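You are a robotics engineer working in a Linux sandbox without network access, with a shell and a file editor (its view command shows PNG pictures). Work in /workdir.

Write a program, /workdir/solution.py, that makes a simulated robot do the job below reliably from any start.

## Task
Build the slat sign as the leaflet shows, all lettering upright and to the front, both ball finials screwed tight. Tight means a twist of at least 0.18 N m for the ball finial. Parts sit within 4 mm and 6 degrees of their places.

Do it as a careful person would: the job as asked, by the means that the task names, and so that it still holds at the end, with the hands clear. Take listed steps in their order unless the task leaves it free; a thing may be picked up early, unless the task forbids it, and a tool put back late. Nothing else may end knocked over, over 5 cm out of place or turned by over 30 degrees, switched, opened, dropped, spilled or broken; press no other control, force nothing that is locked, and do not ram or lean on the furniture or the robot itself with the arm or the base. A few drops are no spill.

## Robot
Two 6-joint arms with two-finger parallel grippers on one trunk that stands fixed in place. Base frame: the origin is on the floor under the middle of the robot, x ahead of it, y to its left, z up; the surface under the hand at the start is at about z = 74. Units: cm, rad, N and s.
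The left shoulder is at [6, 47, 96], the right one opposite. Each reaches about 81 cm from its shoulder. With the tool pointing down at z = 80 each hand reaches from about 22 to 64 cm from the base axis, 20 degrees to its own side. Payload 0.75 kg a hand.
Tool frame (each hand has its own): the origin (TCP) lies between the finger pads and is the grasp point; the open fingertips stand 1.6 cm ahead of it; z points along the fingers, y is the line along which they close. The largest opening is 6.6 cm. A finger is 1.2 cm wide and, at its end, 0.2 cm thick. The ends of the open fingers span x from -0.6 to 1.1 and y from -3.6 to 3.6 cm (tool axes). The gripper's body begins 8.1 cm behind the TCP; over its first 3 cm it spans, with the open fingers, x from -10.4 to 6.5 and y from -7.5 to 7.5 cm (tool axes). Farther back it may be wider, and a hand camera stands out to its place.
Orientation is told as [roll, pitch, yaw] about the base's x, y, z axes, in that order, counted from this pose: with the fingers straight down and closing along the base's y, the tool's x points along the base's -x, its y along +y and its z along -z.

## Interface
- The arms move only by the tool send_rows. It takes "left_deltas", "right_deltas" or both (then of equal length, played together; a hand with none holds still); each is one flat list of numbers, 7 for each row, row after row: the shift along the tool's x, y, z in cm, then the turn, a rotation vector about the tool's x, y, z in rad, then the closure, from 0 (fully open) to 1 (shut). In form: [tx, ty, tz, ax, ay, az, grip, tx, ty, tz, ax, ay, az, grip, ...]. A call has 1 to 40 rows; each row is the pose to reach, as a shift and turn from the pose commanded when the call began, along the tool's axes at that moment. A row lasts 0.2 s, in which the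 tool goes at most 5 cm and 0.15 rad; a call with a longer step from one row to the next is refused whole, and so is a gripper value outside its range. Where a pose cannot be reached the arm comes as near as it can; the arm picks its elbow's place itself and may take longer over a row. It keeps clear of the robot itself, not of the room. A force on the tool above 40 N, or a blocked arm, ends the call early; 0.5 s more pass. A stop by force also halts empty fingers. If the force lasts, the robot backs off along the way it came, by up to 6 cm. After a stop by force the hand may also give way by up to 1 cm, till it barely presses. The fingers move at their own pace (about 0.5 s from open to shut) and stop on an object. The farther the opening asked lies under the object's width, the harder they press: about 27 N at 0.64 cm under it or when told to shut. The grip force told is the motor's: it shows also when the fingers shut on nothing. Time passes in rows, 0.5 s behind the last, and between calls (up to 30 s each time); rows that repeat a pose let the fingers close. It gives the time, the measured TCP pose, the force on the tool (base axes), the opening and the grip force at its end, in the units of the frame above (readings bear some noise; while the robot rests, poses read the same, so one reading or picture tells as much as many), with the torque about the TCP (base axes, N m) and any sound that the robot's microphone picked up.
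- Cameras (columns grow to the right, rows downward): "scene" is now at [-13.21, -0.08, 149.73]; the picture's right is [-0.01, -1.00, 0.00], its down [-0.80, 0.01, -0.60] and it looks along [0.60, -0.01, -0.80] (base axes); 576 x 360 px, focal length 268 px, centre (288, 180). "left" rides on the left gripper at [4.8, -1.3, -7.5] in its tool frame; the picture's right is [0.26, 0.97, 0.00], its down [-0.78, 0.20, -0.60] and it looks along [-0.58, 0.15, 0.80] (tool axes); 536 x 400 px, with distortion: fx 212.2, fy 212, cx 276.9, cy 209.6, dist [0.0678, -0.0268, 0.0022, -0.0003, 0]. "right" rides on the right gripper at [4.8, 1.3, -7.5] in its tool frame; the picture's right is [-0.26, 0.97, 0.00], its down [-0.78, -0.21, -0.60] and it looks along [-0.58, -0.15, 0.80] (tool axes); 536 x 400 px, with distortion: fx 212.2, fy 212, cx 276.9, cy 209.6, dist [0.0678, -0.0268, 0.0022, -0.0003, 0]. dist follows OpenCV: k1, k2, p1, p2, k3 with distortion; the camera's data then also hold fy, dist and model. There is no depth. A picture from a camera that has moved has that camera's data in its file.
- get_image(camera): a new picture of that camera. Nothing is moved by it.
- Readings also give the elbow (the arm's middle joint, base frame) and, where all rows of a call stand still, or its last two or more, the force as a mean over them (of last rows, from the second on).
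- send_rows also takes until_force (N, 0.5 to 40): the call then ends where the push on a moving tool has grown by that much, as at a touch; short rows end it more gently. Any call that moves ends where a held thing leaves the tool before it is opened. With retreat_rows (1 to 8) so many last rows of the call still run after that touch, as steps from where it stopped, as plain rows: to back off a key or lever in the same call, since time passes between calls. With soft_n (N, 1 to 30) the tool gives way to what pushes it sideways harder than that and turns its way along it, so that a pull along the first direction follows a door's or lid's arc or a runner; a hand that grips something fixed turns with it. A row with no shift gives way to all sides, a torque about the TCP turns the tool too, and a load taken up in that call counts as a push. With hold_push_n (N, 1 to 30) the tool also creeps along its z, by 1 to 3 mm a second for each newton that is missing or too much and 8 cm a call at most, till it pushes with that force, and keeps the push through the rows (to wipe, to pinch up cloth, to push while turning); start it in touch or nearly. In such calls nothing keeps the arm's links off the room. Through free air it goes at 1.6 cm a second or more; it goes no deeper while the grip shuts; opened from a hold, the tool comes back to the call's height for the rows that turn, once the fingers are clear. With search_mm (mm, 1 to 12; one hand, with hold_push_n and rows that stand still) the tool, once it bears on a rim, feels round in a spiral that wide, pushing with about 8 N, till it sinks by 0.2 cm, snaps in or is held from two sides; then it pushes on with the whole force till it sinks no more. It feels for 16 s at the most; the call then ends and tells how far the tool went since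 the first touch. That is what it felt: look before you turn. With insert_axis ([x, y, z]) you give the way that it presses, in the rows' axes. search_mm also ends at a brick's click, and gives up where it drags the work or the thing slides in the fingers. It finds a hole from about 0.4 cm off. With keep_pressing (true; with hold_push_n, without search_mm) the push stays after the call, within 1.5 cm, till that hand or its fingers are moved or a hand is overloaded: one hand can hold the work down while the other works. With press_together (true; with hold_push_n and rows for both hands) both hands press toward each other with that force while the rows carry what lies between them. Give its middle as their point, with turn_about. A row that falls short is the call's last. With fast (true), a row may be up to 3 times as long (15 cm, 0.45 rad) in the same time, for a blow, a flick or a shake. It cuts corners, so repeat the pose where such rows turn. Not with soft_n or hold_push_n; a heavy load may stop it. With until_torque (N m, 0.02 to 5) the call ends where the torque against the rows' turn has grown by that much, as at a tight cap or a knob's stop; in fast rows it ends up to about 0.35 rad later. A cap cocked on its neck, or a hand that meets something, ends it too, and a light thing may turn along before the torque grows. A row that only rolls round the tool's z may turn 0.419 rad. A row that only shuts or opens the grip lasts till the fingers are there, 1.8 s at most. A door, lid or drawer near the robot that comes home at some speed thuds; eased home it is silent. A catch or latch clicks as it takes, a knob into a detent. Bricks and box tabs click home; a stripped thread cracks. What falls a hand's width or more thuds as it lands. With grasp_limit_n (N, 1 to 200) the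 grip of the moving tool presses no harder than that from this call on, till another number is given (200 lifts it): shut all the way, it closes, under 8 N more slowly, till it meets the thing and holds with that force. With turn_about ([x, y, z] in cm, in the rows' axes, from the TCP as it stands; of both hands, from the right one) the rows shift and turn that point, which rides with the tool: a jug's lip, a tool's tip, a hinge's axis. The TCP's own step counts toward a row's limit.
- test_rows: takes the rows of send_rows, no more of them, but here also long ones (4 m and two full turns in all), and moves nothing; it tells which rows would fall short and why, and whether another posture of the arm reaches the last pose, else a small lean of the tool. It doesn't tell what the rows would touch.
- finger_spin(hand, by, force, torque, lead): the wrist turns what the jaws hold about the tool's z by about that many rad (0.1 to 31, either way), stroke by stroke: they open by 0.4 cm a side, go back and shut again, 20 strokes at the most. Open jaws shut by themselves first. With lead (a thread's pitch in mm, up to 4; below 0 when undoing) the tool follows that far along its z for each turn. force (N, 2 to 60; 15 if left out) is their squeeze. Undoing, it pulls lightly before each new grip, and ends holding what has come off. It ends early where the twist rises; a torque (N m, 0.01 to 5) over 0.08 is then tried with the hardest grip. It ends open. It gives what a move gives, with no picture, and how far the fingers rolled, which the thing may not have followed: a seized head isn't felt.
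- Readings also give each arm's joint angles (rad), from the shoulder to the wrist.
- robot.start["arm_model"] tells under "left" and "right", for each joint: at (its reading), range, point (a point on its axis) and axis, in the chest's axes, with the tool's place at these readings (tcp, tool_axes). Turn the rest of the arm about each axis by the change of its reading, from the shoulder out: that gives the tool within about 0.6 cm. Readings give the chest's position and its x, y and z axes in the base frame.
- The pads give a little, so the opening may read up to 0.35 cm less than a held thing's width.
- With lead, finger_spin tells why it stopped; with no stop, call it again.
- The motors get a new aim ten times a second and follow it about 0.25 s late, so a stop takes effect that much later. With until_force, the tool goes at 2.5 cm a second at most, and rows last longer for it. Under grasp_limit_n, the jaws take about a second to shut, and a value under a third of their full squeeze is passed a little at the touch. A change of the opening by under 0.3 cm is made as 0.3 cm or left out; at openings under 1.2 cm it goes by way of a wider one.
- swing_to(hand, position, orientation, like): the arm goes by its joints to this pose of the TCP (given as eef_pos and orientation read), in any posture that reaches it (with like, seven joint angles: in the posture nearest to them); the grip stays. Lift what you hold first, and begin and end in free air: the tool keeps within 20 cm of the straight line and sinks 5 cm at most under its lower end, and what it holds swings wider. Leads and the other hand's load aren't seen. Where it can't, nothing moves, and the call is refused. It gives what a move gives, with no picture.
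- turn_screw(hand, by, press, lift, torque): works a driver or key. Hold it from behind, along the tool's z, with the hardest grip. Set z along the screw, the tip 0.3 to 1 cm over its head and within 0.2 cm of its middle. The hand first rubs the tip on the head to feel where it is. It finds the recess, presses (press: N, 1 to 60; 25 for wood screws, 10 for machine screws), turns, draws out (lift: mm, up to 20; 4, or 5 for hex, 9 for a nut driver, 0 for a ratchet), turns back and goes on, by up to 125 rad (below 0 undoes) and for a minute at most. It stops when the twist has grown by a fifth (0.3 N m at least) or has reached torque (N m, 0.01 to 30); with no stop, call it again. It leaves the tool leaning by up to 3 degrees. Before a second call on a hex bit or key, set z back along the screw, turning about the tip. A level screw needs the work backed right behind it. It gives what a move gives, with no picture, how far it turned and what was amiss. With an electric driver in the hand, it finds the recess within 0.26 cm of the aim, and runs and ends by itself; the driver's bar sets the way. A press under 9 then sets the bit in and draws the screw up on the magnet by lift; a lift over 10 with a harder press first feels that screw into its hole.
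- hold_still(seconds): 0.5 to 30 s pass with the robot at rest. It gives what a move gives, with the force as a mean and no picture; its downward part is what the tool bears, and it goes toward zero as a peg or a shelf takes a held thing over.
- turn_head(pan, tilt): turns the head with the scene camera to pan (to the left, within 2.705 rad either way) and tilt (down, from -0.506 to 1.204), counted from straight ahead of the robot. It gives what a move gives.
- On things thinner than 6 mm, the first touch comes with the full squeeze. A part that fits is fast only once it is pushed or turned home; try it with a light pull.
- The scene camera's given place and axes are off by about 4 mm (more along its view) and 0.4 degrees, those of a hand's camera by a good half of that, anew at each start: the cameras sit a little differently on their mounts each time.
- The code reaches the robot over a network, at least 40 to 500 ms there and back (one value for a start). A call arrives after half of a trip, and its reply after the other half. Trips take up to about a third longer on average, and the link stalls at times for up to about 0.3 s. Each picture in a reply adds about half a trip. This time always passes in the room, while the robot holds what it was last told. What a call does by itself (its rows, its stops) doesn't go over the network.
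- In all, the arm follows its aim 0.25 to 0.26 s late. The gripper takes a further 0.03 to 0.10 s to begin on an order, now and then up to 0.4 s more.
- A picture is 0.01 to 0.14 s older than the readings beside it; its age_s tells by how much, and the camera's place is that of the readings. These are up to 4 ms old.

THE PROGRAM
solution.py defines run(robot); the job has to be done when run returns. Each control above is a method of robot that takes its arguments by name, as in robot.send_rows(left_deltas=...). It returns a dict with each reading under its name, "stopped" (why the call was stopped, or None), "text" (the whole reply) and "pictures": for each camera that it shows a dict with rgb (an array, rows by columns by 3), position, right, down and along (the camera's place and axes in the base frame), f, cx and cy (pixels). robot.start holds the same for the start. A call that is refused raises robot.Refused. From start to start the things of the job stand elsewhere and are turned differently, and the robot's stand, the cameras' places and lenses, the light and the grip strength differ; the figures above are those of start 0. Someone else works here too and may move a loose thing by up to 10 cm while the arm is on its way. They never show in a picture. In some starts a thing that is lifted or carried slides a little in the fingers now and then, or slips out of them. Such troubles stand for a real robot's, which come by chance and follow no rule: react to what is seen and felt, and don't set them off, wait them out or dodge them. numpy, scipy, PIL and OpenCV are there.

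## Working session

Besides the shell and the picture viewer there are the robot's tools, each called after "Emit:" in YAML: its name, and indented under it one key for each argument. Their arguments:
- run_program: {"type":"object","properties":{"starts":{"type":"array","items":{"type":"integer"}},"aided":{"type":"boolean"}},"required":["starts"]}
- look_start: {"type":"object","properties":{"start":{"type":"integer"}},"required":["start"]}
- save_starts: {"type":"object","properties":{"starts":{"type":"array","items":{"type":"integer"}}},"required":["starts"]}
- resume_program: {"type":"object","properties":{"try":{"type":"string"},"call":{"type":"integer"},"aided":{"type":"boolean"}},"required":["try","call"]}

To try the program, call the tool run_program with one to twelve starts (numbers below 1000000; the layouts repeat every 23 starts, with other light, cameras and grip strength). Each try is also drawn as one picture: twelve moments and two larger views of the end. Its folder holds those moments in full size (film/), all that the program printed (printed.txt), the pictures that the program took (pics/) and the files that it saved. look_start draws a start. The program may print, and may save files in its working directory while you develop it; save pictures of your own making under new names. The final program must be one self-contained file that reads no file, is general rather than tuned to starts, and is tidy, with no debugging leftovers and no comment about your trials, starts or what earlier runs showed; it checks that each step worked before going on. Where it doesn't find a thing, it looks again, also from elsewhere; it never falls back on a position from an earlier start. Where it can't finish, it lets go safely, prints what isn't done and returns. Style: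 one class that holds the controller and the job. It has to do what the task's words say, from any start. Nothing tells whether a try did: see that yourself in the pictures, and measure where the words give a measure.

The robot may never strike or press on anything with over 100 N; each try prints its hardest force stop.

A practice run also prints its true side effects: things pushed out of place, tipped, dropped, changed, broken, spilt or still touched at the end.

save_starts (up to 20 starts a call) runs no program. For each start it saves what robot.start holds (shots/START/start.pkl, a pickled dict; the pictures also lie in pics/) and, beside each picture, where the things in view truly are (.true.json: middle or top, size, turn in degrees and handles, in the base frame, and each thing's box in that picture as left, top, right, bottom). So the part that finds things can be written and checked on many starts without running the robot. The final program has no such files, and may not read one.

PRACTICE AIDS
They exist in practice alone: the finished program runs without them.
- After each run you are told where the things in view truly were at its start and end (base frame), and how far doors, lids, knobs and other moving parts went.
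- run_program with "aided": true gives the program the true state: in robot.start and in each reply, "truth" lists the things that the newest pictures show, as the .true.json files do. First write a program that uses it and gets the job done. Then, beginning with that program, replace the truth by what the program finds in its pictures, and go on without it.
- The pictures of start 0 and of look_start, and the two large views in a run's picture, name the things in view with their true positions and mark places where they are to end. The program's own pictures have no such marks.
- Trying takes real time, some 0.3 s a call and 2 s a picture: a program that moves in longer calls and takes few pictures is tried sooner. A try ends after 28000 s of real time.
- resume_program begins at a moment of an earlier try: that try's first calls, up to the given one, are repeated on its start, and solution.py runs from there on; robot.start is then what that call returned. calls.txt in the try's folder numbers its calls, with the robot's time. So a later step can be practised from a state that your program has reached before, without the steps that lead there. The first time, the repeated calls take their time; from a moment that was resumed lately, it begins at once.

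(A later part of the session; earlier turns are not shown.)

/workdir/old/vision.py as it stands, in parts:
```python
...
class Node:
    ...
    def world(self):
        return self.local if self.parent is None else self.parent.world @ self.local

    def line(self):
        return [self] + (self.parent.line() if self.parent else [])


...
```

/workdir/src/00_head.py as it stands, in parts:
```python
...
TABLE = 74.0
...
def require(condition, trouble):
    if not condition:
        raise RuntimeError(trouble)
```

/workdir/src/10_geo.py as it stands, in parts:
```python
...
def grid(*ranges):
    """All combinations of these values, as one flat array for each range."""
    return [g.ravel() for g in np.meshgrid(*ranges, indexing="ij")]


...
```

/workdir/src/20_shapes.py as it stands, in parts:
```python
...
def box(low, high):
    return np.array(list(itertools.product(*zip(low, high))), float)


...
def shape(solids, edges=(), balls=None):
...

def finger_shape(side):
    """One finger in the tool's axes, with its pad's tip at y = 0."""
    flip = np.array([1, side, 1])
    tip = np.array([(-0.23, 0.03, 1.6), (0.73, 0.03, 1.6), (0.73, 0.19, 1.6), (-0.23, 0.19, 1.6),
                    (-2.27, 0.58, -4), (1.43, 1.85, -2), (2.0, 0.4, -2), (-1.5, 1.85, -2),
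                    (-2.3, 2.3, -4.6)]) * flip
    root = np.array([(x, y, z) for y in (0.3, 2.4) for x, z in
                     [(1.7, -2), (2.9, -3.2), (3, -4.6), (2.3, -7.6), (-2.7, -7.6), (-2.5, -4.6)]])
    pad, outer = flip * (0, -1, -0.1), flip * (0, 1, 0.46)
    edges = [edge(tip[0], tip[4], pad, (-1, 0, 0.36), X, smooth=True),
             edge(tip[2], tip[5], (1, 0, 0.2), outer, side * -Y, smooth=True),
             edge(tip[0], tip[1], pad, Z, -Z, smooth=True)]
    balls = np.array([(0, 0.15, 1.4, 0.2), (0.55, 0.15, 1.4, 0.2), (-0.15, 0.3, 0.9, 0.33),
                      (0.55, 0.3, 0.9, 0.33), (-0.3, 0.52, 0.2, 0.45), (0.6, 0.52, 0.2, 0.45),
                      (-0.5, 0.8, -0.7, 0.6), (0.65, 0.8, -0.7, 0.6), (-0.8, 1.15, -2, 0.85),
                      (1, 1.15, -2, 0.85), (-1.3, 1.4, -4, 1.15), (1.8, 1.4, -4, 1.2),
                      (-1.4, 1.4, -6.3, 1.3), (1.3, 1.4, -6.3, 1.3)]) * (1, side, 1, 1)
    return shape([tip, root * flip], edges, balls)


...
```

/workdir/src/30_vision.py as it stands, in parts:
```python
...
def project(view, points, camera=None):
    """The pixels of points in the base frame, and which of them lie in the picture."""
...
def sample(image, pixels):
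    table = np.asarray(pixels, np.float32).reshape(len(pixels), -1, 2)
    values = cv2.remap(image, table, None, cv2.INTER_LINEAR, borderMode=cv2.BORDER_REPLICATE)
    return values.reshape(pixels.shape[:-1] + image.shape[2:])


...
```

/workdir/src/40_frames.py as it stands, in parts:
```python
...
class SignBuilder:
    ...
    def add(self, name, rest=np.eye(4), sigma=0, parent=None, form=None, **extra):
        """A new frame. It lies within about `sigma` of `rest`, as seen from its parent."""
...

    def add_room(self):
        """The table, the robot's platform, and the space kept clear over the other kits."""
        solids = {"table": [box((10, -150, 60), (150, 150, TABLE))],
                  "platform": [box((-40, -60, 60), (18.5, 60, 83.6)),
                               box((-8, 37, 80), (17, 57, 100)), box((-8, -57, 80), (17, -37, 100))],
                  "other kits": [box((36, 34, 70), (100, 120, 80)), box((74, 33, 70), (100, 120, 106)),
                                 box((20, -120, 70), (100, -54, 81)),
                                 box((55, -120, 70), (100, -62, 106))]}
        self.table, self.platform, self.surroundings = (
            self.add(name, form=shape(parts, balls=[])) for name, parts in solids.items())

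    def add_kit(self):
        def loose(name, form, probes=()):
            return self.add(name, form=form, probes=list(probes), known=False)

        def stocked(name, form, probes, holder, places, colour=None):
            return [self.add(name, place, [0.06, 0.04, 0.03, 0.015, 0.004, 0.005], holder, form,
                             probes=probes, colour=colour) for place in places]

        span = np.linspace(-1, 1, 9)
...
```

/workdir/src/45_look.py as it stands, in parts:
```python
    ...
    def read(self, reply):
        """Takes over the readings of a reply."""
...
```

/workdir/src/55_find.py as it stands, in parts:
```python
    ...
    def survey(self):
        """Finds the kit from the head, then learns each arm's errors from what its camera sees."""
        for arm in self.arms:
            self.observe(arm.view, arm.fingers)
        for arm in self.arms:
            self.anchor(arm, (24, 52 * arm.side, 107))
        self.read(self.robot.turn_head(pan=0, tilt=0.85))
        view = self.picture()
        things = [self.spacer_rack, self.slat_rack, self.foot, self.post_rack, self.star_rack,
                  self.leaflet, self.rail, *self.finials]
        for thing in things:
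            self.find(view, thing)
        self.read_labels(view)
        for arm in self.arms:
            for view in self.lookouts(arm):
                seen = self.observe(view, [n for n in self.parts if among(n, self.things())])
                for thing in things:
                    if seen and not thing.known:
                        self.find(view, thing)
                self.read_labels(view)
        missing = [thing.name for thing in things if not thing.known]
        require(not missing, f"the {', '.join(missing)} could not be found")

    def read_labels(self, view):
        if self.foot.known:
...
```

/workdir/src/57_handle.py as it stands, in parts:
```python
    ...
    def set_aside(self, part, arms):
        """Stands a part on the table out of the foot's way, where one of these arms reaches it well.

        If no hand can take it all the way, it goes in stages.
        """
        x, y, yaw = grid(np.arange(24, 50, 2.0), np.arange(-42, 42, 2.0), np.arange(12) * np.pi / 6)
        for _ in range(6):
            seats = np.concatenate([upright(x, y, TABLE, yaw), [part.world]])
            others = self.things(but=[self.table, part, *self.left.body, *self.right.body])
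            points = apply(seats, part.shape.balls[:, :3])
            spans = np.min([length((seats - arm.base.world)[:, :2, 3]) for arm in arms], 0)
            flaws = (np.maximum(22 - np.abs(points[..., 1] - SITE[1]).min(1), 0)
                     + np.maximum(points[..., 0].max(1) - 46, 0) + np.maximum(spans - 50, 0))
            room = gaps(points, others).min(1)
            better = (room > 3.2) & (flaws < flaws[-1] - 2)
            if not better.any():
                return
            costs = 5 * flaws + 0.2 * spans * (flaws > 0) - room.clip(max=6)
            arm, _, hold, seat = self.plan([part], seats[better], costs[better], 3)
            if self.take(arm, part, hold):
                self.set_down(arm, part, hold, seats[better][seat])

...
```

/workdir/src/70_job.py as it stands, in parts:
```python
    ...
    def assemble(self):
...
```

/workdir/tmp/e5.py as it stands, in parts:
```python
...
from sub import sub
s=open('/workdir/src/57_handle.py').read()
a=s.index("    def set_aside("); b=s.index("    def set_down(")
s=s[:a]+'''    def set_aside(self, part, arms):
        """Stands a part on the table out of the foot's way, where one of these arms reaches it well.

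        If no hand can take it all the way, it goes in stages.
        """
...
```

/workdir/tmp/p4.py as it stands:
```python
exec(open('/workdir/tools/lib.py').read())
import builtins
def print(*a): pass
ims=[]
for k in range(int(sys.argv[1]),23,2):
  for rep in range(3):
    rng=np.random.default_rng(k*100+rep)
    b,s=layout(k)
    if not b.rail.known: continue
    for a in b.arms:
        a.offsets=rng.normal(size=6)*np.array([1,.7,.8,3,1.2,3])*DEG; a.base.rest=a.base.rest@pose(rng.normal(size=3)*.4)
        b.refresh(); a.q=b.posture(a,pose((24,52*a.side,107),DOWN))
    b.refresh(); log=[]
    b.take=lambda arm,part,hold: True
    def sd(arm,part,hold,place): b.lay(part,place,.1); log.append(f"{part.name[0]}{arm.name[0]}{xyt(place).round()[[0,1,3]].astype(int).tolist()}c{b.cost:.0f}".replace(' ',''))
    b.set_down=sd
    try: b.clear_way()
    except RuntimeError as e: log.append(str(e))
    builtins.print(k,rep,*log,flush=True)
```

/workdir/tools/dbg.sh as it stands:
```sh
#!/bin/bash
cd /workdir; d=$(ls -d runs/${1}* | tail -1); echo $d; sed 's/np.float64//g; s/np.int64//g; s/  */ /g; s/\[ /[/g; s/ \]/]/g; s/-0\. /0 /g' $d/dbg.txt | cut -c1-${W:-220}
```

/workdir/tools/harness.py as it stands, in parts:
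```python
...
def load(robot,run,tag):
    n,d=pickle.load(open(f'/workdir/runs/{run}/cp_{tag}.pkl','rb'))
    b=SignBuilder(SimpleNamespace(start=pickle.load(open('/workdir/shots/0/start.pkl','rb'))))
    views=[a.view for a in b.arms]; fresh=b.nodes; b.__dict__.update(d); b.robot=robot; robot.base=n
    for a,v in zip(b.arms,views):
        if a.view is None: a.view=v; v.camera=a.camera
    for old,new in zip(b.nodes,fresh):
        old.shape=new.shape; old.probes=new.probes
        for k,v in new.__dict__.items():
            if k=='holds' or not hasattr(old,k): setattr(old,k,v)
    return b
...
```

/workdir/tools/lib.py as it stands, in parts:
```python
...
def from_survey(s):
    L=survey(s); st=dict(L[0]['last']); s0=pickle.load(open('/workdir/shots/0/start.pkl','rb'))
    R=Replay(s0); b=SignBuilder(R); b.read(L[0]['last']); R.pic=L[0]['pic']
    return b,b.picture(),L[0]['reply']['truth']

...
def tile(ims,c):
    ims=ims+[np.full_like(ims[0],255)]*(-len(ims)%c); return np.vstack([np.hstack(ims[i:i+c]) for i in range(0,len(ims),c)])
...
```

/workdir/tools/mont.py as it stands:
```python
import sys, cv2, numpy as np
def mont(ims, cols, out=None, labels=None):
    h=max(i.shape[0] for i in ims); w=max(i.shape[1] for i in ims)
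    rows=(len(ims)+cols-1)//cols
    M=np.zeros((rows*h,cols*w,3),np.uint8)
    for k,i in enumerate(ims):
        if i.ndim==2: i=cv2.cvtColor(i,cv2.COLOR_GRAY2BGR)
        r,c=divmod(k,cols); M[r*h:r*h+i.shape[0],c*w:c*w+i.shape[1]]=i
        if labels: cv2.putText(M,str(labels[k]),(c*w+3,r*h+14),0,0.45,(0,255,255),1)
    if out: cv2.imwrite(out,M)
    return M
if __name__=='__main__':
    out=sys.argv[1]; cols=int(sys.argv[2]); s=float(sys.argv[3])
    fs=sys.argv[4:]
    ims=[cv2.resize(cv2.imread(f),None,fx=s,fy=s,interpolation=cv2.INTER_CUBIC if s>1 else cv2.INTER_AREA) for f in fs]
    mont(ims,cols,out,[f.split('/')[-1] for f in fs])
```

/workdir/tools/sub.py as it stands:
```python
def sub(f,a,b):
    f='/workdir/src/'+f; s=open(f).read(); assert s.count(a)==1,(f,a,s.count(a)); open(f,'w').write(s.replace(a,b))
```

View /workdir/tmp/a.png

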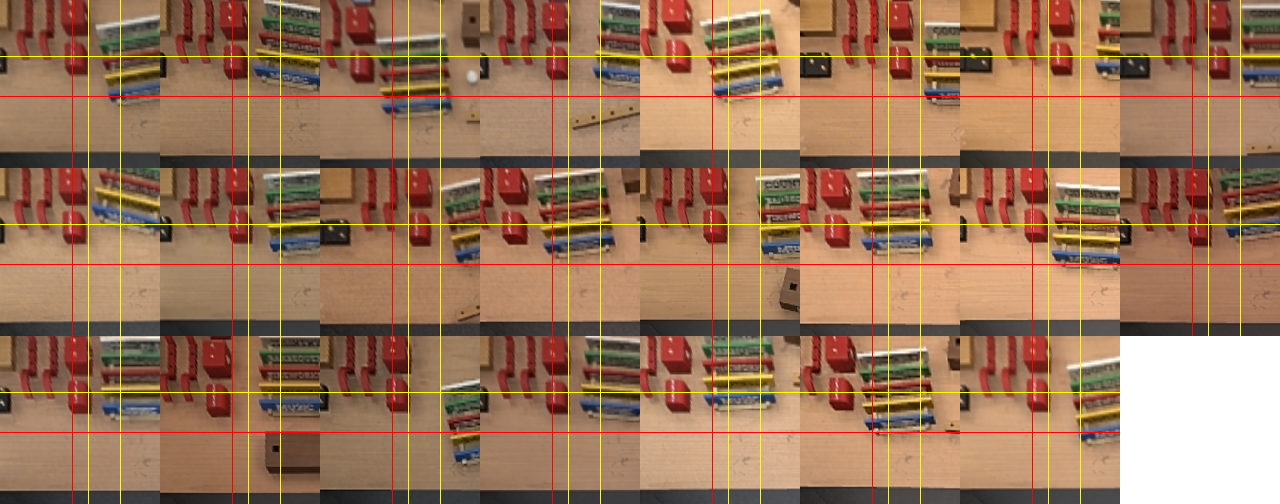

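```bash
cd /workdir && cat > tmp/q3.py <<'EOF'
exec(open('/workdir/tools/lib.py').read())
ims=[]
for s in range(24,47):
    b,v,tr=from_survey(s)
    xs=np.arange(70,18,-.25); ys=np.arange(-26,-66,-.25)
    px,ok=project(v,np.stack(grid(xs,ys,TABLE+.5),1))
    im=sample(v.rgb,px.reshape(len(xs),len(ys),2))[:,:,::-1].astype(np.uint8).copy()
    for y in (-42,-54): cv2.line(im,(int((-26-y)*4),0),(int((-26-y)*4),300),(0,255,255) if y!=-54 else (0,0,255),1)
    for x in (36,46): cv2.line(im,(0,int((70-x)*4)),(200,int((70-x)*4)),(0,255,255),1)
    ims.append(im)
cv2.imwrite('tmp/a.png',tile(ims,8))
EOF
python tmp/q3.py
```

```text
(no output)
```

View /workdir/tmp/a.png

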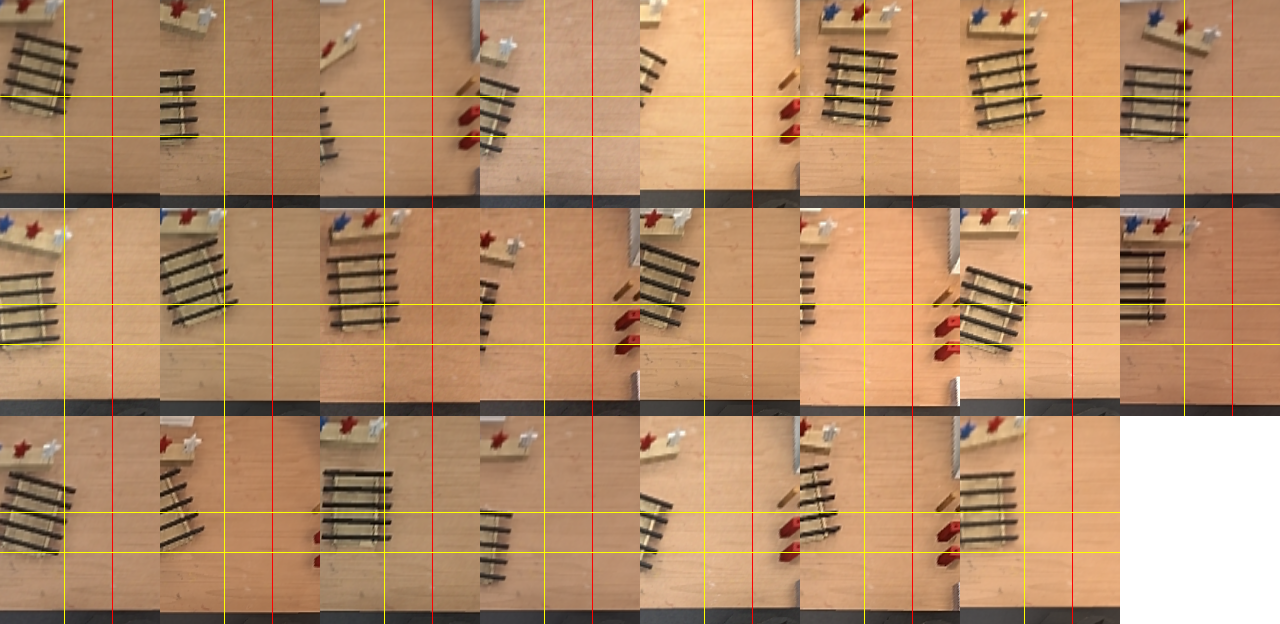

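```bash
cd /workdir && cat > tmp/e6.py <<'EOF'
import sys; sys.path.insert(0,'/workdir/tools')
from sub import sub
s=open('/workdir/src/40_frames.py').read()
a=s.index("    def add_room("); b=s.index("    def add_kit(")
s=s[:a]+'''    def add_room(self):
        self.table = self.add("table", form=shape([box((10, -150, 60), (150, 150, TABLE))], balls=[]))
        self.add("platform", form=shape([box((-40, -60, 60), (18.5, 60, 83.6)),
                                         box((-8, 37, 80), (17, 57, 100)),
                                         box((-8, -57, 80), (17, -37, 100))], balls=[]))
        self.surroundings = self.add("other kits", form=surroundings_shape(34))

'''+s[b:]
open('/workdir/src/40_frames.py','w').write(s)
sub('20_shapes.py','''def finger_shape(side):''','''def surroundings_shape(left):
    """The space kept clear over the other kits and their leaflets; one kit begins this far left."""
    return shape([box((38, left, 70), (100, 120, 80)), box((74, 33, 70), (100, 120, 106)),
                  box((20, -120, 70), (100, -57, 81)), box((55, -120, 70), (100, -62, 106))], balls=[])


def finger_shape(side):''')
sub('55_find.py','''        require(not missing, f"the {', '.join(missing)} could not be found")
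''','''        require(not missing, f"the {', '.join(missing)} could not be found")
        self.surroundings.shape = surroundings_shape(self.slat_rack.world[1, 3] + 11)
''')
sub('57_handle.py',"np.arange(-42, 42, 2.0)","np.arange(-44, 42, 2.0)")
EOF
python tmp/e6.py; sed -i 's/    b.refresh(); return b,K\[.s.\]/    b.surroundings.shape=surroundings_shape(b.slat_rack.world[1,3]+11); b.refresh(); return b,K["s"]/' tools/lib.py
(OMP_NUM_THREADS=1 python tmp/p4.py 0 > tmp/o0.txt 2>&1 & OMP_NUM_THREADS=1 python tmp/p4.py 1 > tmp/o1.txt 2>&1; wait); sort -n tmp/o0.txt tmp/o1.txt | grep -E "c[0-9][0-9]|no |Err" ; sed -i 's/for old,new in zip(b.nodes,fresh):/for old,new in zip(b.nodes,fresh):\n        if old.name=="other kits": old.shape=surroundings_shape(b.slat_rack.world[1,3]+11); continue/' tools/harness.py
cat >> tools/harness.py <<'EOF'
def upto(b,n):
    inner=b.steps
    b.steps=lambda: itertools.islice(inner(),n)
    b.assemble()
EOF
tools/res.sh 038_start1 haul "upto(b,3)"
```

```text
038_start1 == checkpoint haul call 148 cpu 29
```

Emit:
resume_program:
  try: "038_start1"
  call: 148

```text
start 1: the program ran to its end; ended at 719 s after 131 calls; force stops 0; side effects: none; picture: runs/039_start1/film.png
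truly, at the start (base frame, cm): sign foot middle [61.6, -6.3, 75.8], turned 67.0 degrees; grooved post middle [65.9, 20.2, 86.5], turned -71.0 degrees; grooved post middle [68.4, 12.6, 86.5], turned 109.0 degrees; spacer strip middle [43.0, -34.2, 75.6], turned -104.0 degrees; green slat middle [47.8, 17.4, 75.9], turned -80.0 degrees; spacer strip middle [46.8, -35.1, 75.6], turned -104.0 degrees; blue slat middle [36.0, 15.4, 75.9], turned -80.0 degrees; spacer strip middle [50.6, -36.1, 75.6], turned -104.0 degrees; white slat middle [51.8, 18.1, 75.9], turned -80.0 degrees; spacer strip middle [54.4, -37.0, 75.6], turned -104.0 degrees; yellow slat middle [39.9, 16.1, 75.9], turned -80.0 degrees; spacer strip middle [58.2, -38.0, 75.6], turned -104.0 degrees; red slat middle [43.9, 16.7, 75.9], turned -80.0 degrees; cross rail middle [24.6, -18.7, 74.7], turned 102.0 degrees; red star middle [65.3, -31.0, 77.3], turned -90.0 degrees; white star middle [65.4, -38.0, 77.3], turned -90.0 degrees
truly, at the end (base frame, cm): sign foot middle [28.0, -1.9, 75.8], turned -88.0 degrees; grooved post middle [27.8, 7.0, 86.9], turned -89.0 degrees; grooved post middle [28.3, -10.8, 86.9], turned 92.0 degrees; green slat middle [47.8, 17.4, 75.9], turned -80.0 degrees; spacer strip middle [46.8, -35.1, 75.6], turned -104.0 degrees; blue slat middle [36.0, 15.4, 75.9], turned -80.0 degrees; spacer strip middle [50.6, -36.1, 75.6], turned -104.0 degrees; white slat middle [51.8, 18.1, 75.9], turned -80.0 degrees; spacer strip middle [54.4, -37.0, 75.6], turned -104.0 degrees; yellow slat middle [39.9, 16.1, 75.9], turned -80.0 degrees; spacer strip middle [28.1, -1.8, 78.0], turned 91.0 degrees; red slat middle [43.9, 16.7, 75.9], turned -80.0 degrees; cross rail middle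 [30.1, -34.1, 74.7], turned -60.0 degrees; red star middle [65.3, -31.0, 77.3], turned -90.0 degrees; white star middle [65.4, -38.0, 77.3], turned -90.0 degrees; blue star middle [65.3, -24.1, 77.3], turned -90.0 degrees
```

```bash
cd /workdir; W=200 tools/dbg.sh | sed 's/array//g' | grep -v "^vantage" | head -150
```

```text
runs/039_start1
plan post left 198 [0. 0.7 10. -1.82 1.82 0.66] 0.0 2.793
# 153 near post 11 (4, ([0.79, 0.89]), ([107, 241]))
# 155 near post 4.5 (2, ([0.88, 0.92]), ([109, 166]))
take post left short [-0.01 0.07 -0.1] width 2.31 19.9
# 162 held 2.31 [0.24 -0.01 1.61 0. -0.01 -0.] (0, ([0.9]), ([84]))
# 164 seen 2 [[-0.34, 0.08, 3.76]] [0.65 1.28 2.36] (0, ([0.85, 0.99]), ([84, 15]))
# 168 seen 2 [[-0.48, -0.14, 3.38]] [0.45 0.37 0.76] (17, ([0.61, 0.74]), ([133, 154]))
# 177 seen 2 [[0.17, 0.15, 3.07]] [0.47 0.33 0.68] (2, ([0.69, 0.73]), ([145, 155]))
# 186 seen 2 [[-0.04, 0.1, 2.91]] [0.48 0.32 0.65] (1, ([0.72, 0.75]), ([147, 148]))
# 189 seen 2 [[0.02, 0.02, 2.88]] [0.44 0.28 0.58] (1, ([0.73, 0.74]), ([146, 157]))
 path [-0.01 -0.04 -0.05] [-0.1, -0.5, 1.7]
# 191 seen 2 [[-0.01, 0.01, 1.56]] [0.67 0.43 0.97] (1, ([0.83, 0.71]), ([151, 154]))
in 0 [0.94]
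down [0.0, -2.2, 1.6] [[0.02, 0.03, 0.01]]
push [0.7, -1.6, 11.8] [[0.02, 0.16, -0.03]]
# 199 seen 2 [[0.0, -0.0, -0.0]] [0.24 0.24 0.43] (3, ([0.78, 0.74]), ([196, 188]))
after [-0.01 0 0 0.02 -0.33 0.77]
== checkpoint 1 call 199 cpu 5
plan post left 321 [-0.49 -0.49 12. 2.39 0.99 -1.11] 0.0 16.91
# 204 near post 11 (1, ([0.84]), ([350]))
# 206 near post 4.5 (0, ([0.9]), ([322]))
take post left short [0.02 0.03 -0.01] width 3.3 19.9
# 213 held 3.3 [0.16 0.03 1.39 0 -0.03 -0.] (4, ([0.82]), ([305]))
# 215 seen 1 [[0.1, 0.14, 3.79]] [1.91 2.35 1.04] (0, ([0.8, 0.]), ([309, 0]))
# 218 seen 2 [[0.11, 0.21, 3.45]] [0.53 0.29 0.66] (4, ([0.85, 0.78]), ([86, 154]))
# 226 seen 2 [[0.06, 0.08, 2.89]] [0.51 0.27 0.61] (6, ([0.71, 0.79]), ([76, 152]))
# 228 seen 2 [[0.03, -0.02, 2.92]] [0.45 0.23 0.54] (1, ([0.78, 0.78]), ([74, 154]))
 path [0. 0.06 0.03] [0.5, -0.8, 2.1]
# 230 seen 2 [[-0.15, -0.03, 1.43]] [0.85 0.3 1.03] (0, ([0.9 , 0.78]), ([75, 144]))
in 0 [1.07]
down [0.6, -1.9, 4.1] [[-0.24, -0.07, 0.23]]
push [0.9, -0.9, 12.1] [[-0.1, -0.03, 0.12]]
# 238 seen 2 [[-0.0, 0.01, 0.01]] [0.2 0.26 0.4] (9, ([0.71, 0.78]), ([226, 166]))
after [0. 0. 0.01 0.02 0.19 0.1]
== checkpoint 2 call 238 cpu 8
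plan spacer right 166 [3. 0. 0.15 0. 2.79 0.] 8.6 29.349
# 243 near spacer 11 (6, ([0.73, 0.75, 0.81, 0.79, 0.91]), ([138, 168, 149, 138, 45]))
# 245 near spacer 4.5 (2, ([0.66, 0.65, 0.66, 0.72, 0.82]), ([58, 85, 118, 108, 51]))
take spacer right short [-0.04 -0.11 -0.12] width 0.71 19.9
# 254 held 0.71 [0.28 -0.01 1.67 0.01 -0.01 -0.] (1, ([0.77]), ([43]))
# 257 seen 2 [[0.19, 0.09, 22.45], [0.14, 0.14, 23.72]] [2.53 1.05 1.52] (0, ([0.64, 0.9 , 0.]), ([38, 35, 0]))
# 261 seen 3 [[0.02, 0.09, 22.07], [-0.01, 0.2, 23.07]] [0.61 0.87 0.59] (3, ([0.56, 0.78, 0.72]), ([162, 113, 165]))
# 266 seen 3 [[-0.02, 0.04, 21.36], [-0.06, 0.02, 22.5]] [0.53 0.85 0.58] (1, ([0.58, 0.8 , 0.74]), ([159, 112, 163]))
 path [-0.01 0. 0.18] [1.5, 2.3, 2.2]
 path [0.02 -0.01 -0.03] [0.1, 0.1, 1.2]
 path [0.08 0.15 0.19] [3.1, 7.5, 0.3]
 path [-0.01 0. 0.04] [-0.2, 0.8, 1.6]
# 271 seen 3 [[-0.2, -0.15, 16.67], [-0.24, 0.04, 17.8]] [1.68 1. 1.12] (2, ([0.6 , 0.76, 0.74]), ([92, 110, 138]))
in 0 [2.03 0.9]
down [-2.8, -5.6, -0.2] [[-0.01, -0.03, 0.03], [-0.01, -0.04, -0.16]]
# 279 seen 3 [[0.01, 0.01, -0.0], [0.01, -0.0, 0.0]] [1.02 0.67 1.97] (3, ([0.66, 0.76, 0.59]), ([12, 51, 118]))
after [0.01 0. 0 -0.11 -0.02 -0.05]
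== checkpoint 3 call 279 cpu 16
calls 279 cpu 16
```

```bash
cd /workdir && wc -l src/* && ls tools tmp | head -100
```

```text
   70 src/00_head.py
  137 src/10_geo.py
  195 src/20_shapes.py
   44 src/25_holds.py
  223 src/30_vision.py
  176 src/40_frames.py
  205 src/45_look.py
  216 src/50_move.py
   42 src/55_find.py
  157 src/57_handle.py
  112 src/60_haul.py
  266 src/70_job.py
 1843 total
tmp:
a.png
an.py
b.png
b1.pkl
b1.py
b2.py
c.png
c1.py
c2.py
col.py
d.png
det.py
det2.py
dm.py
e1.py
e2.py
e3.py
e4.py
e5.py
e6.py
first.py
full.py
gap.py
h1.py
lay.py
layouts.pkl
m.png
m1.py
m2.py
m3.py
m4.py
m5.py
m6.py
o0.txt
o1.txt
p1.py
p2.py
p3.py
p4.py
q1.py
q2.py
q3.py
q4.py
reach.py
rep.py
s1.py
site.py
tops.png
x1.py
x2.py
x3.py
x4.py
x5.py
x6.py
xr.py

tools:
base.py
build.py
calls.py
dbg.sh
dev.py
dims.py
harness.py
kin.py
lib.py
mont.py
ov.py
res.sh
showlog.py
sub.py
```

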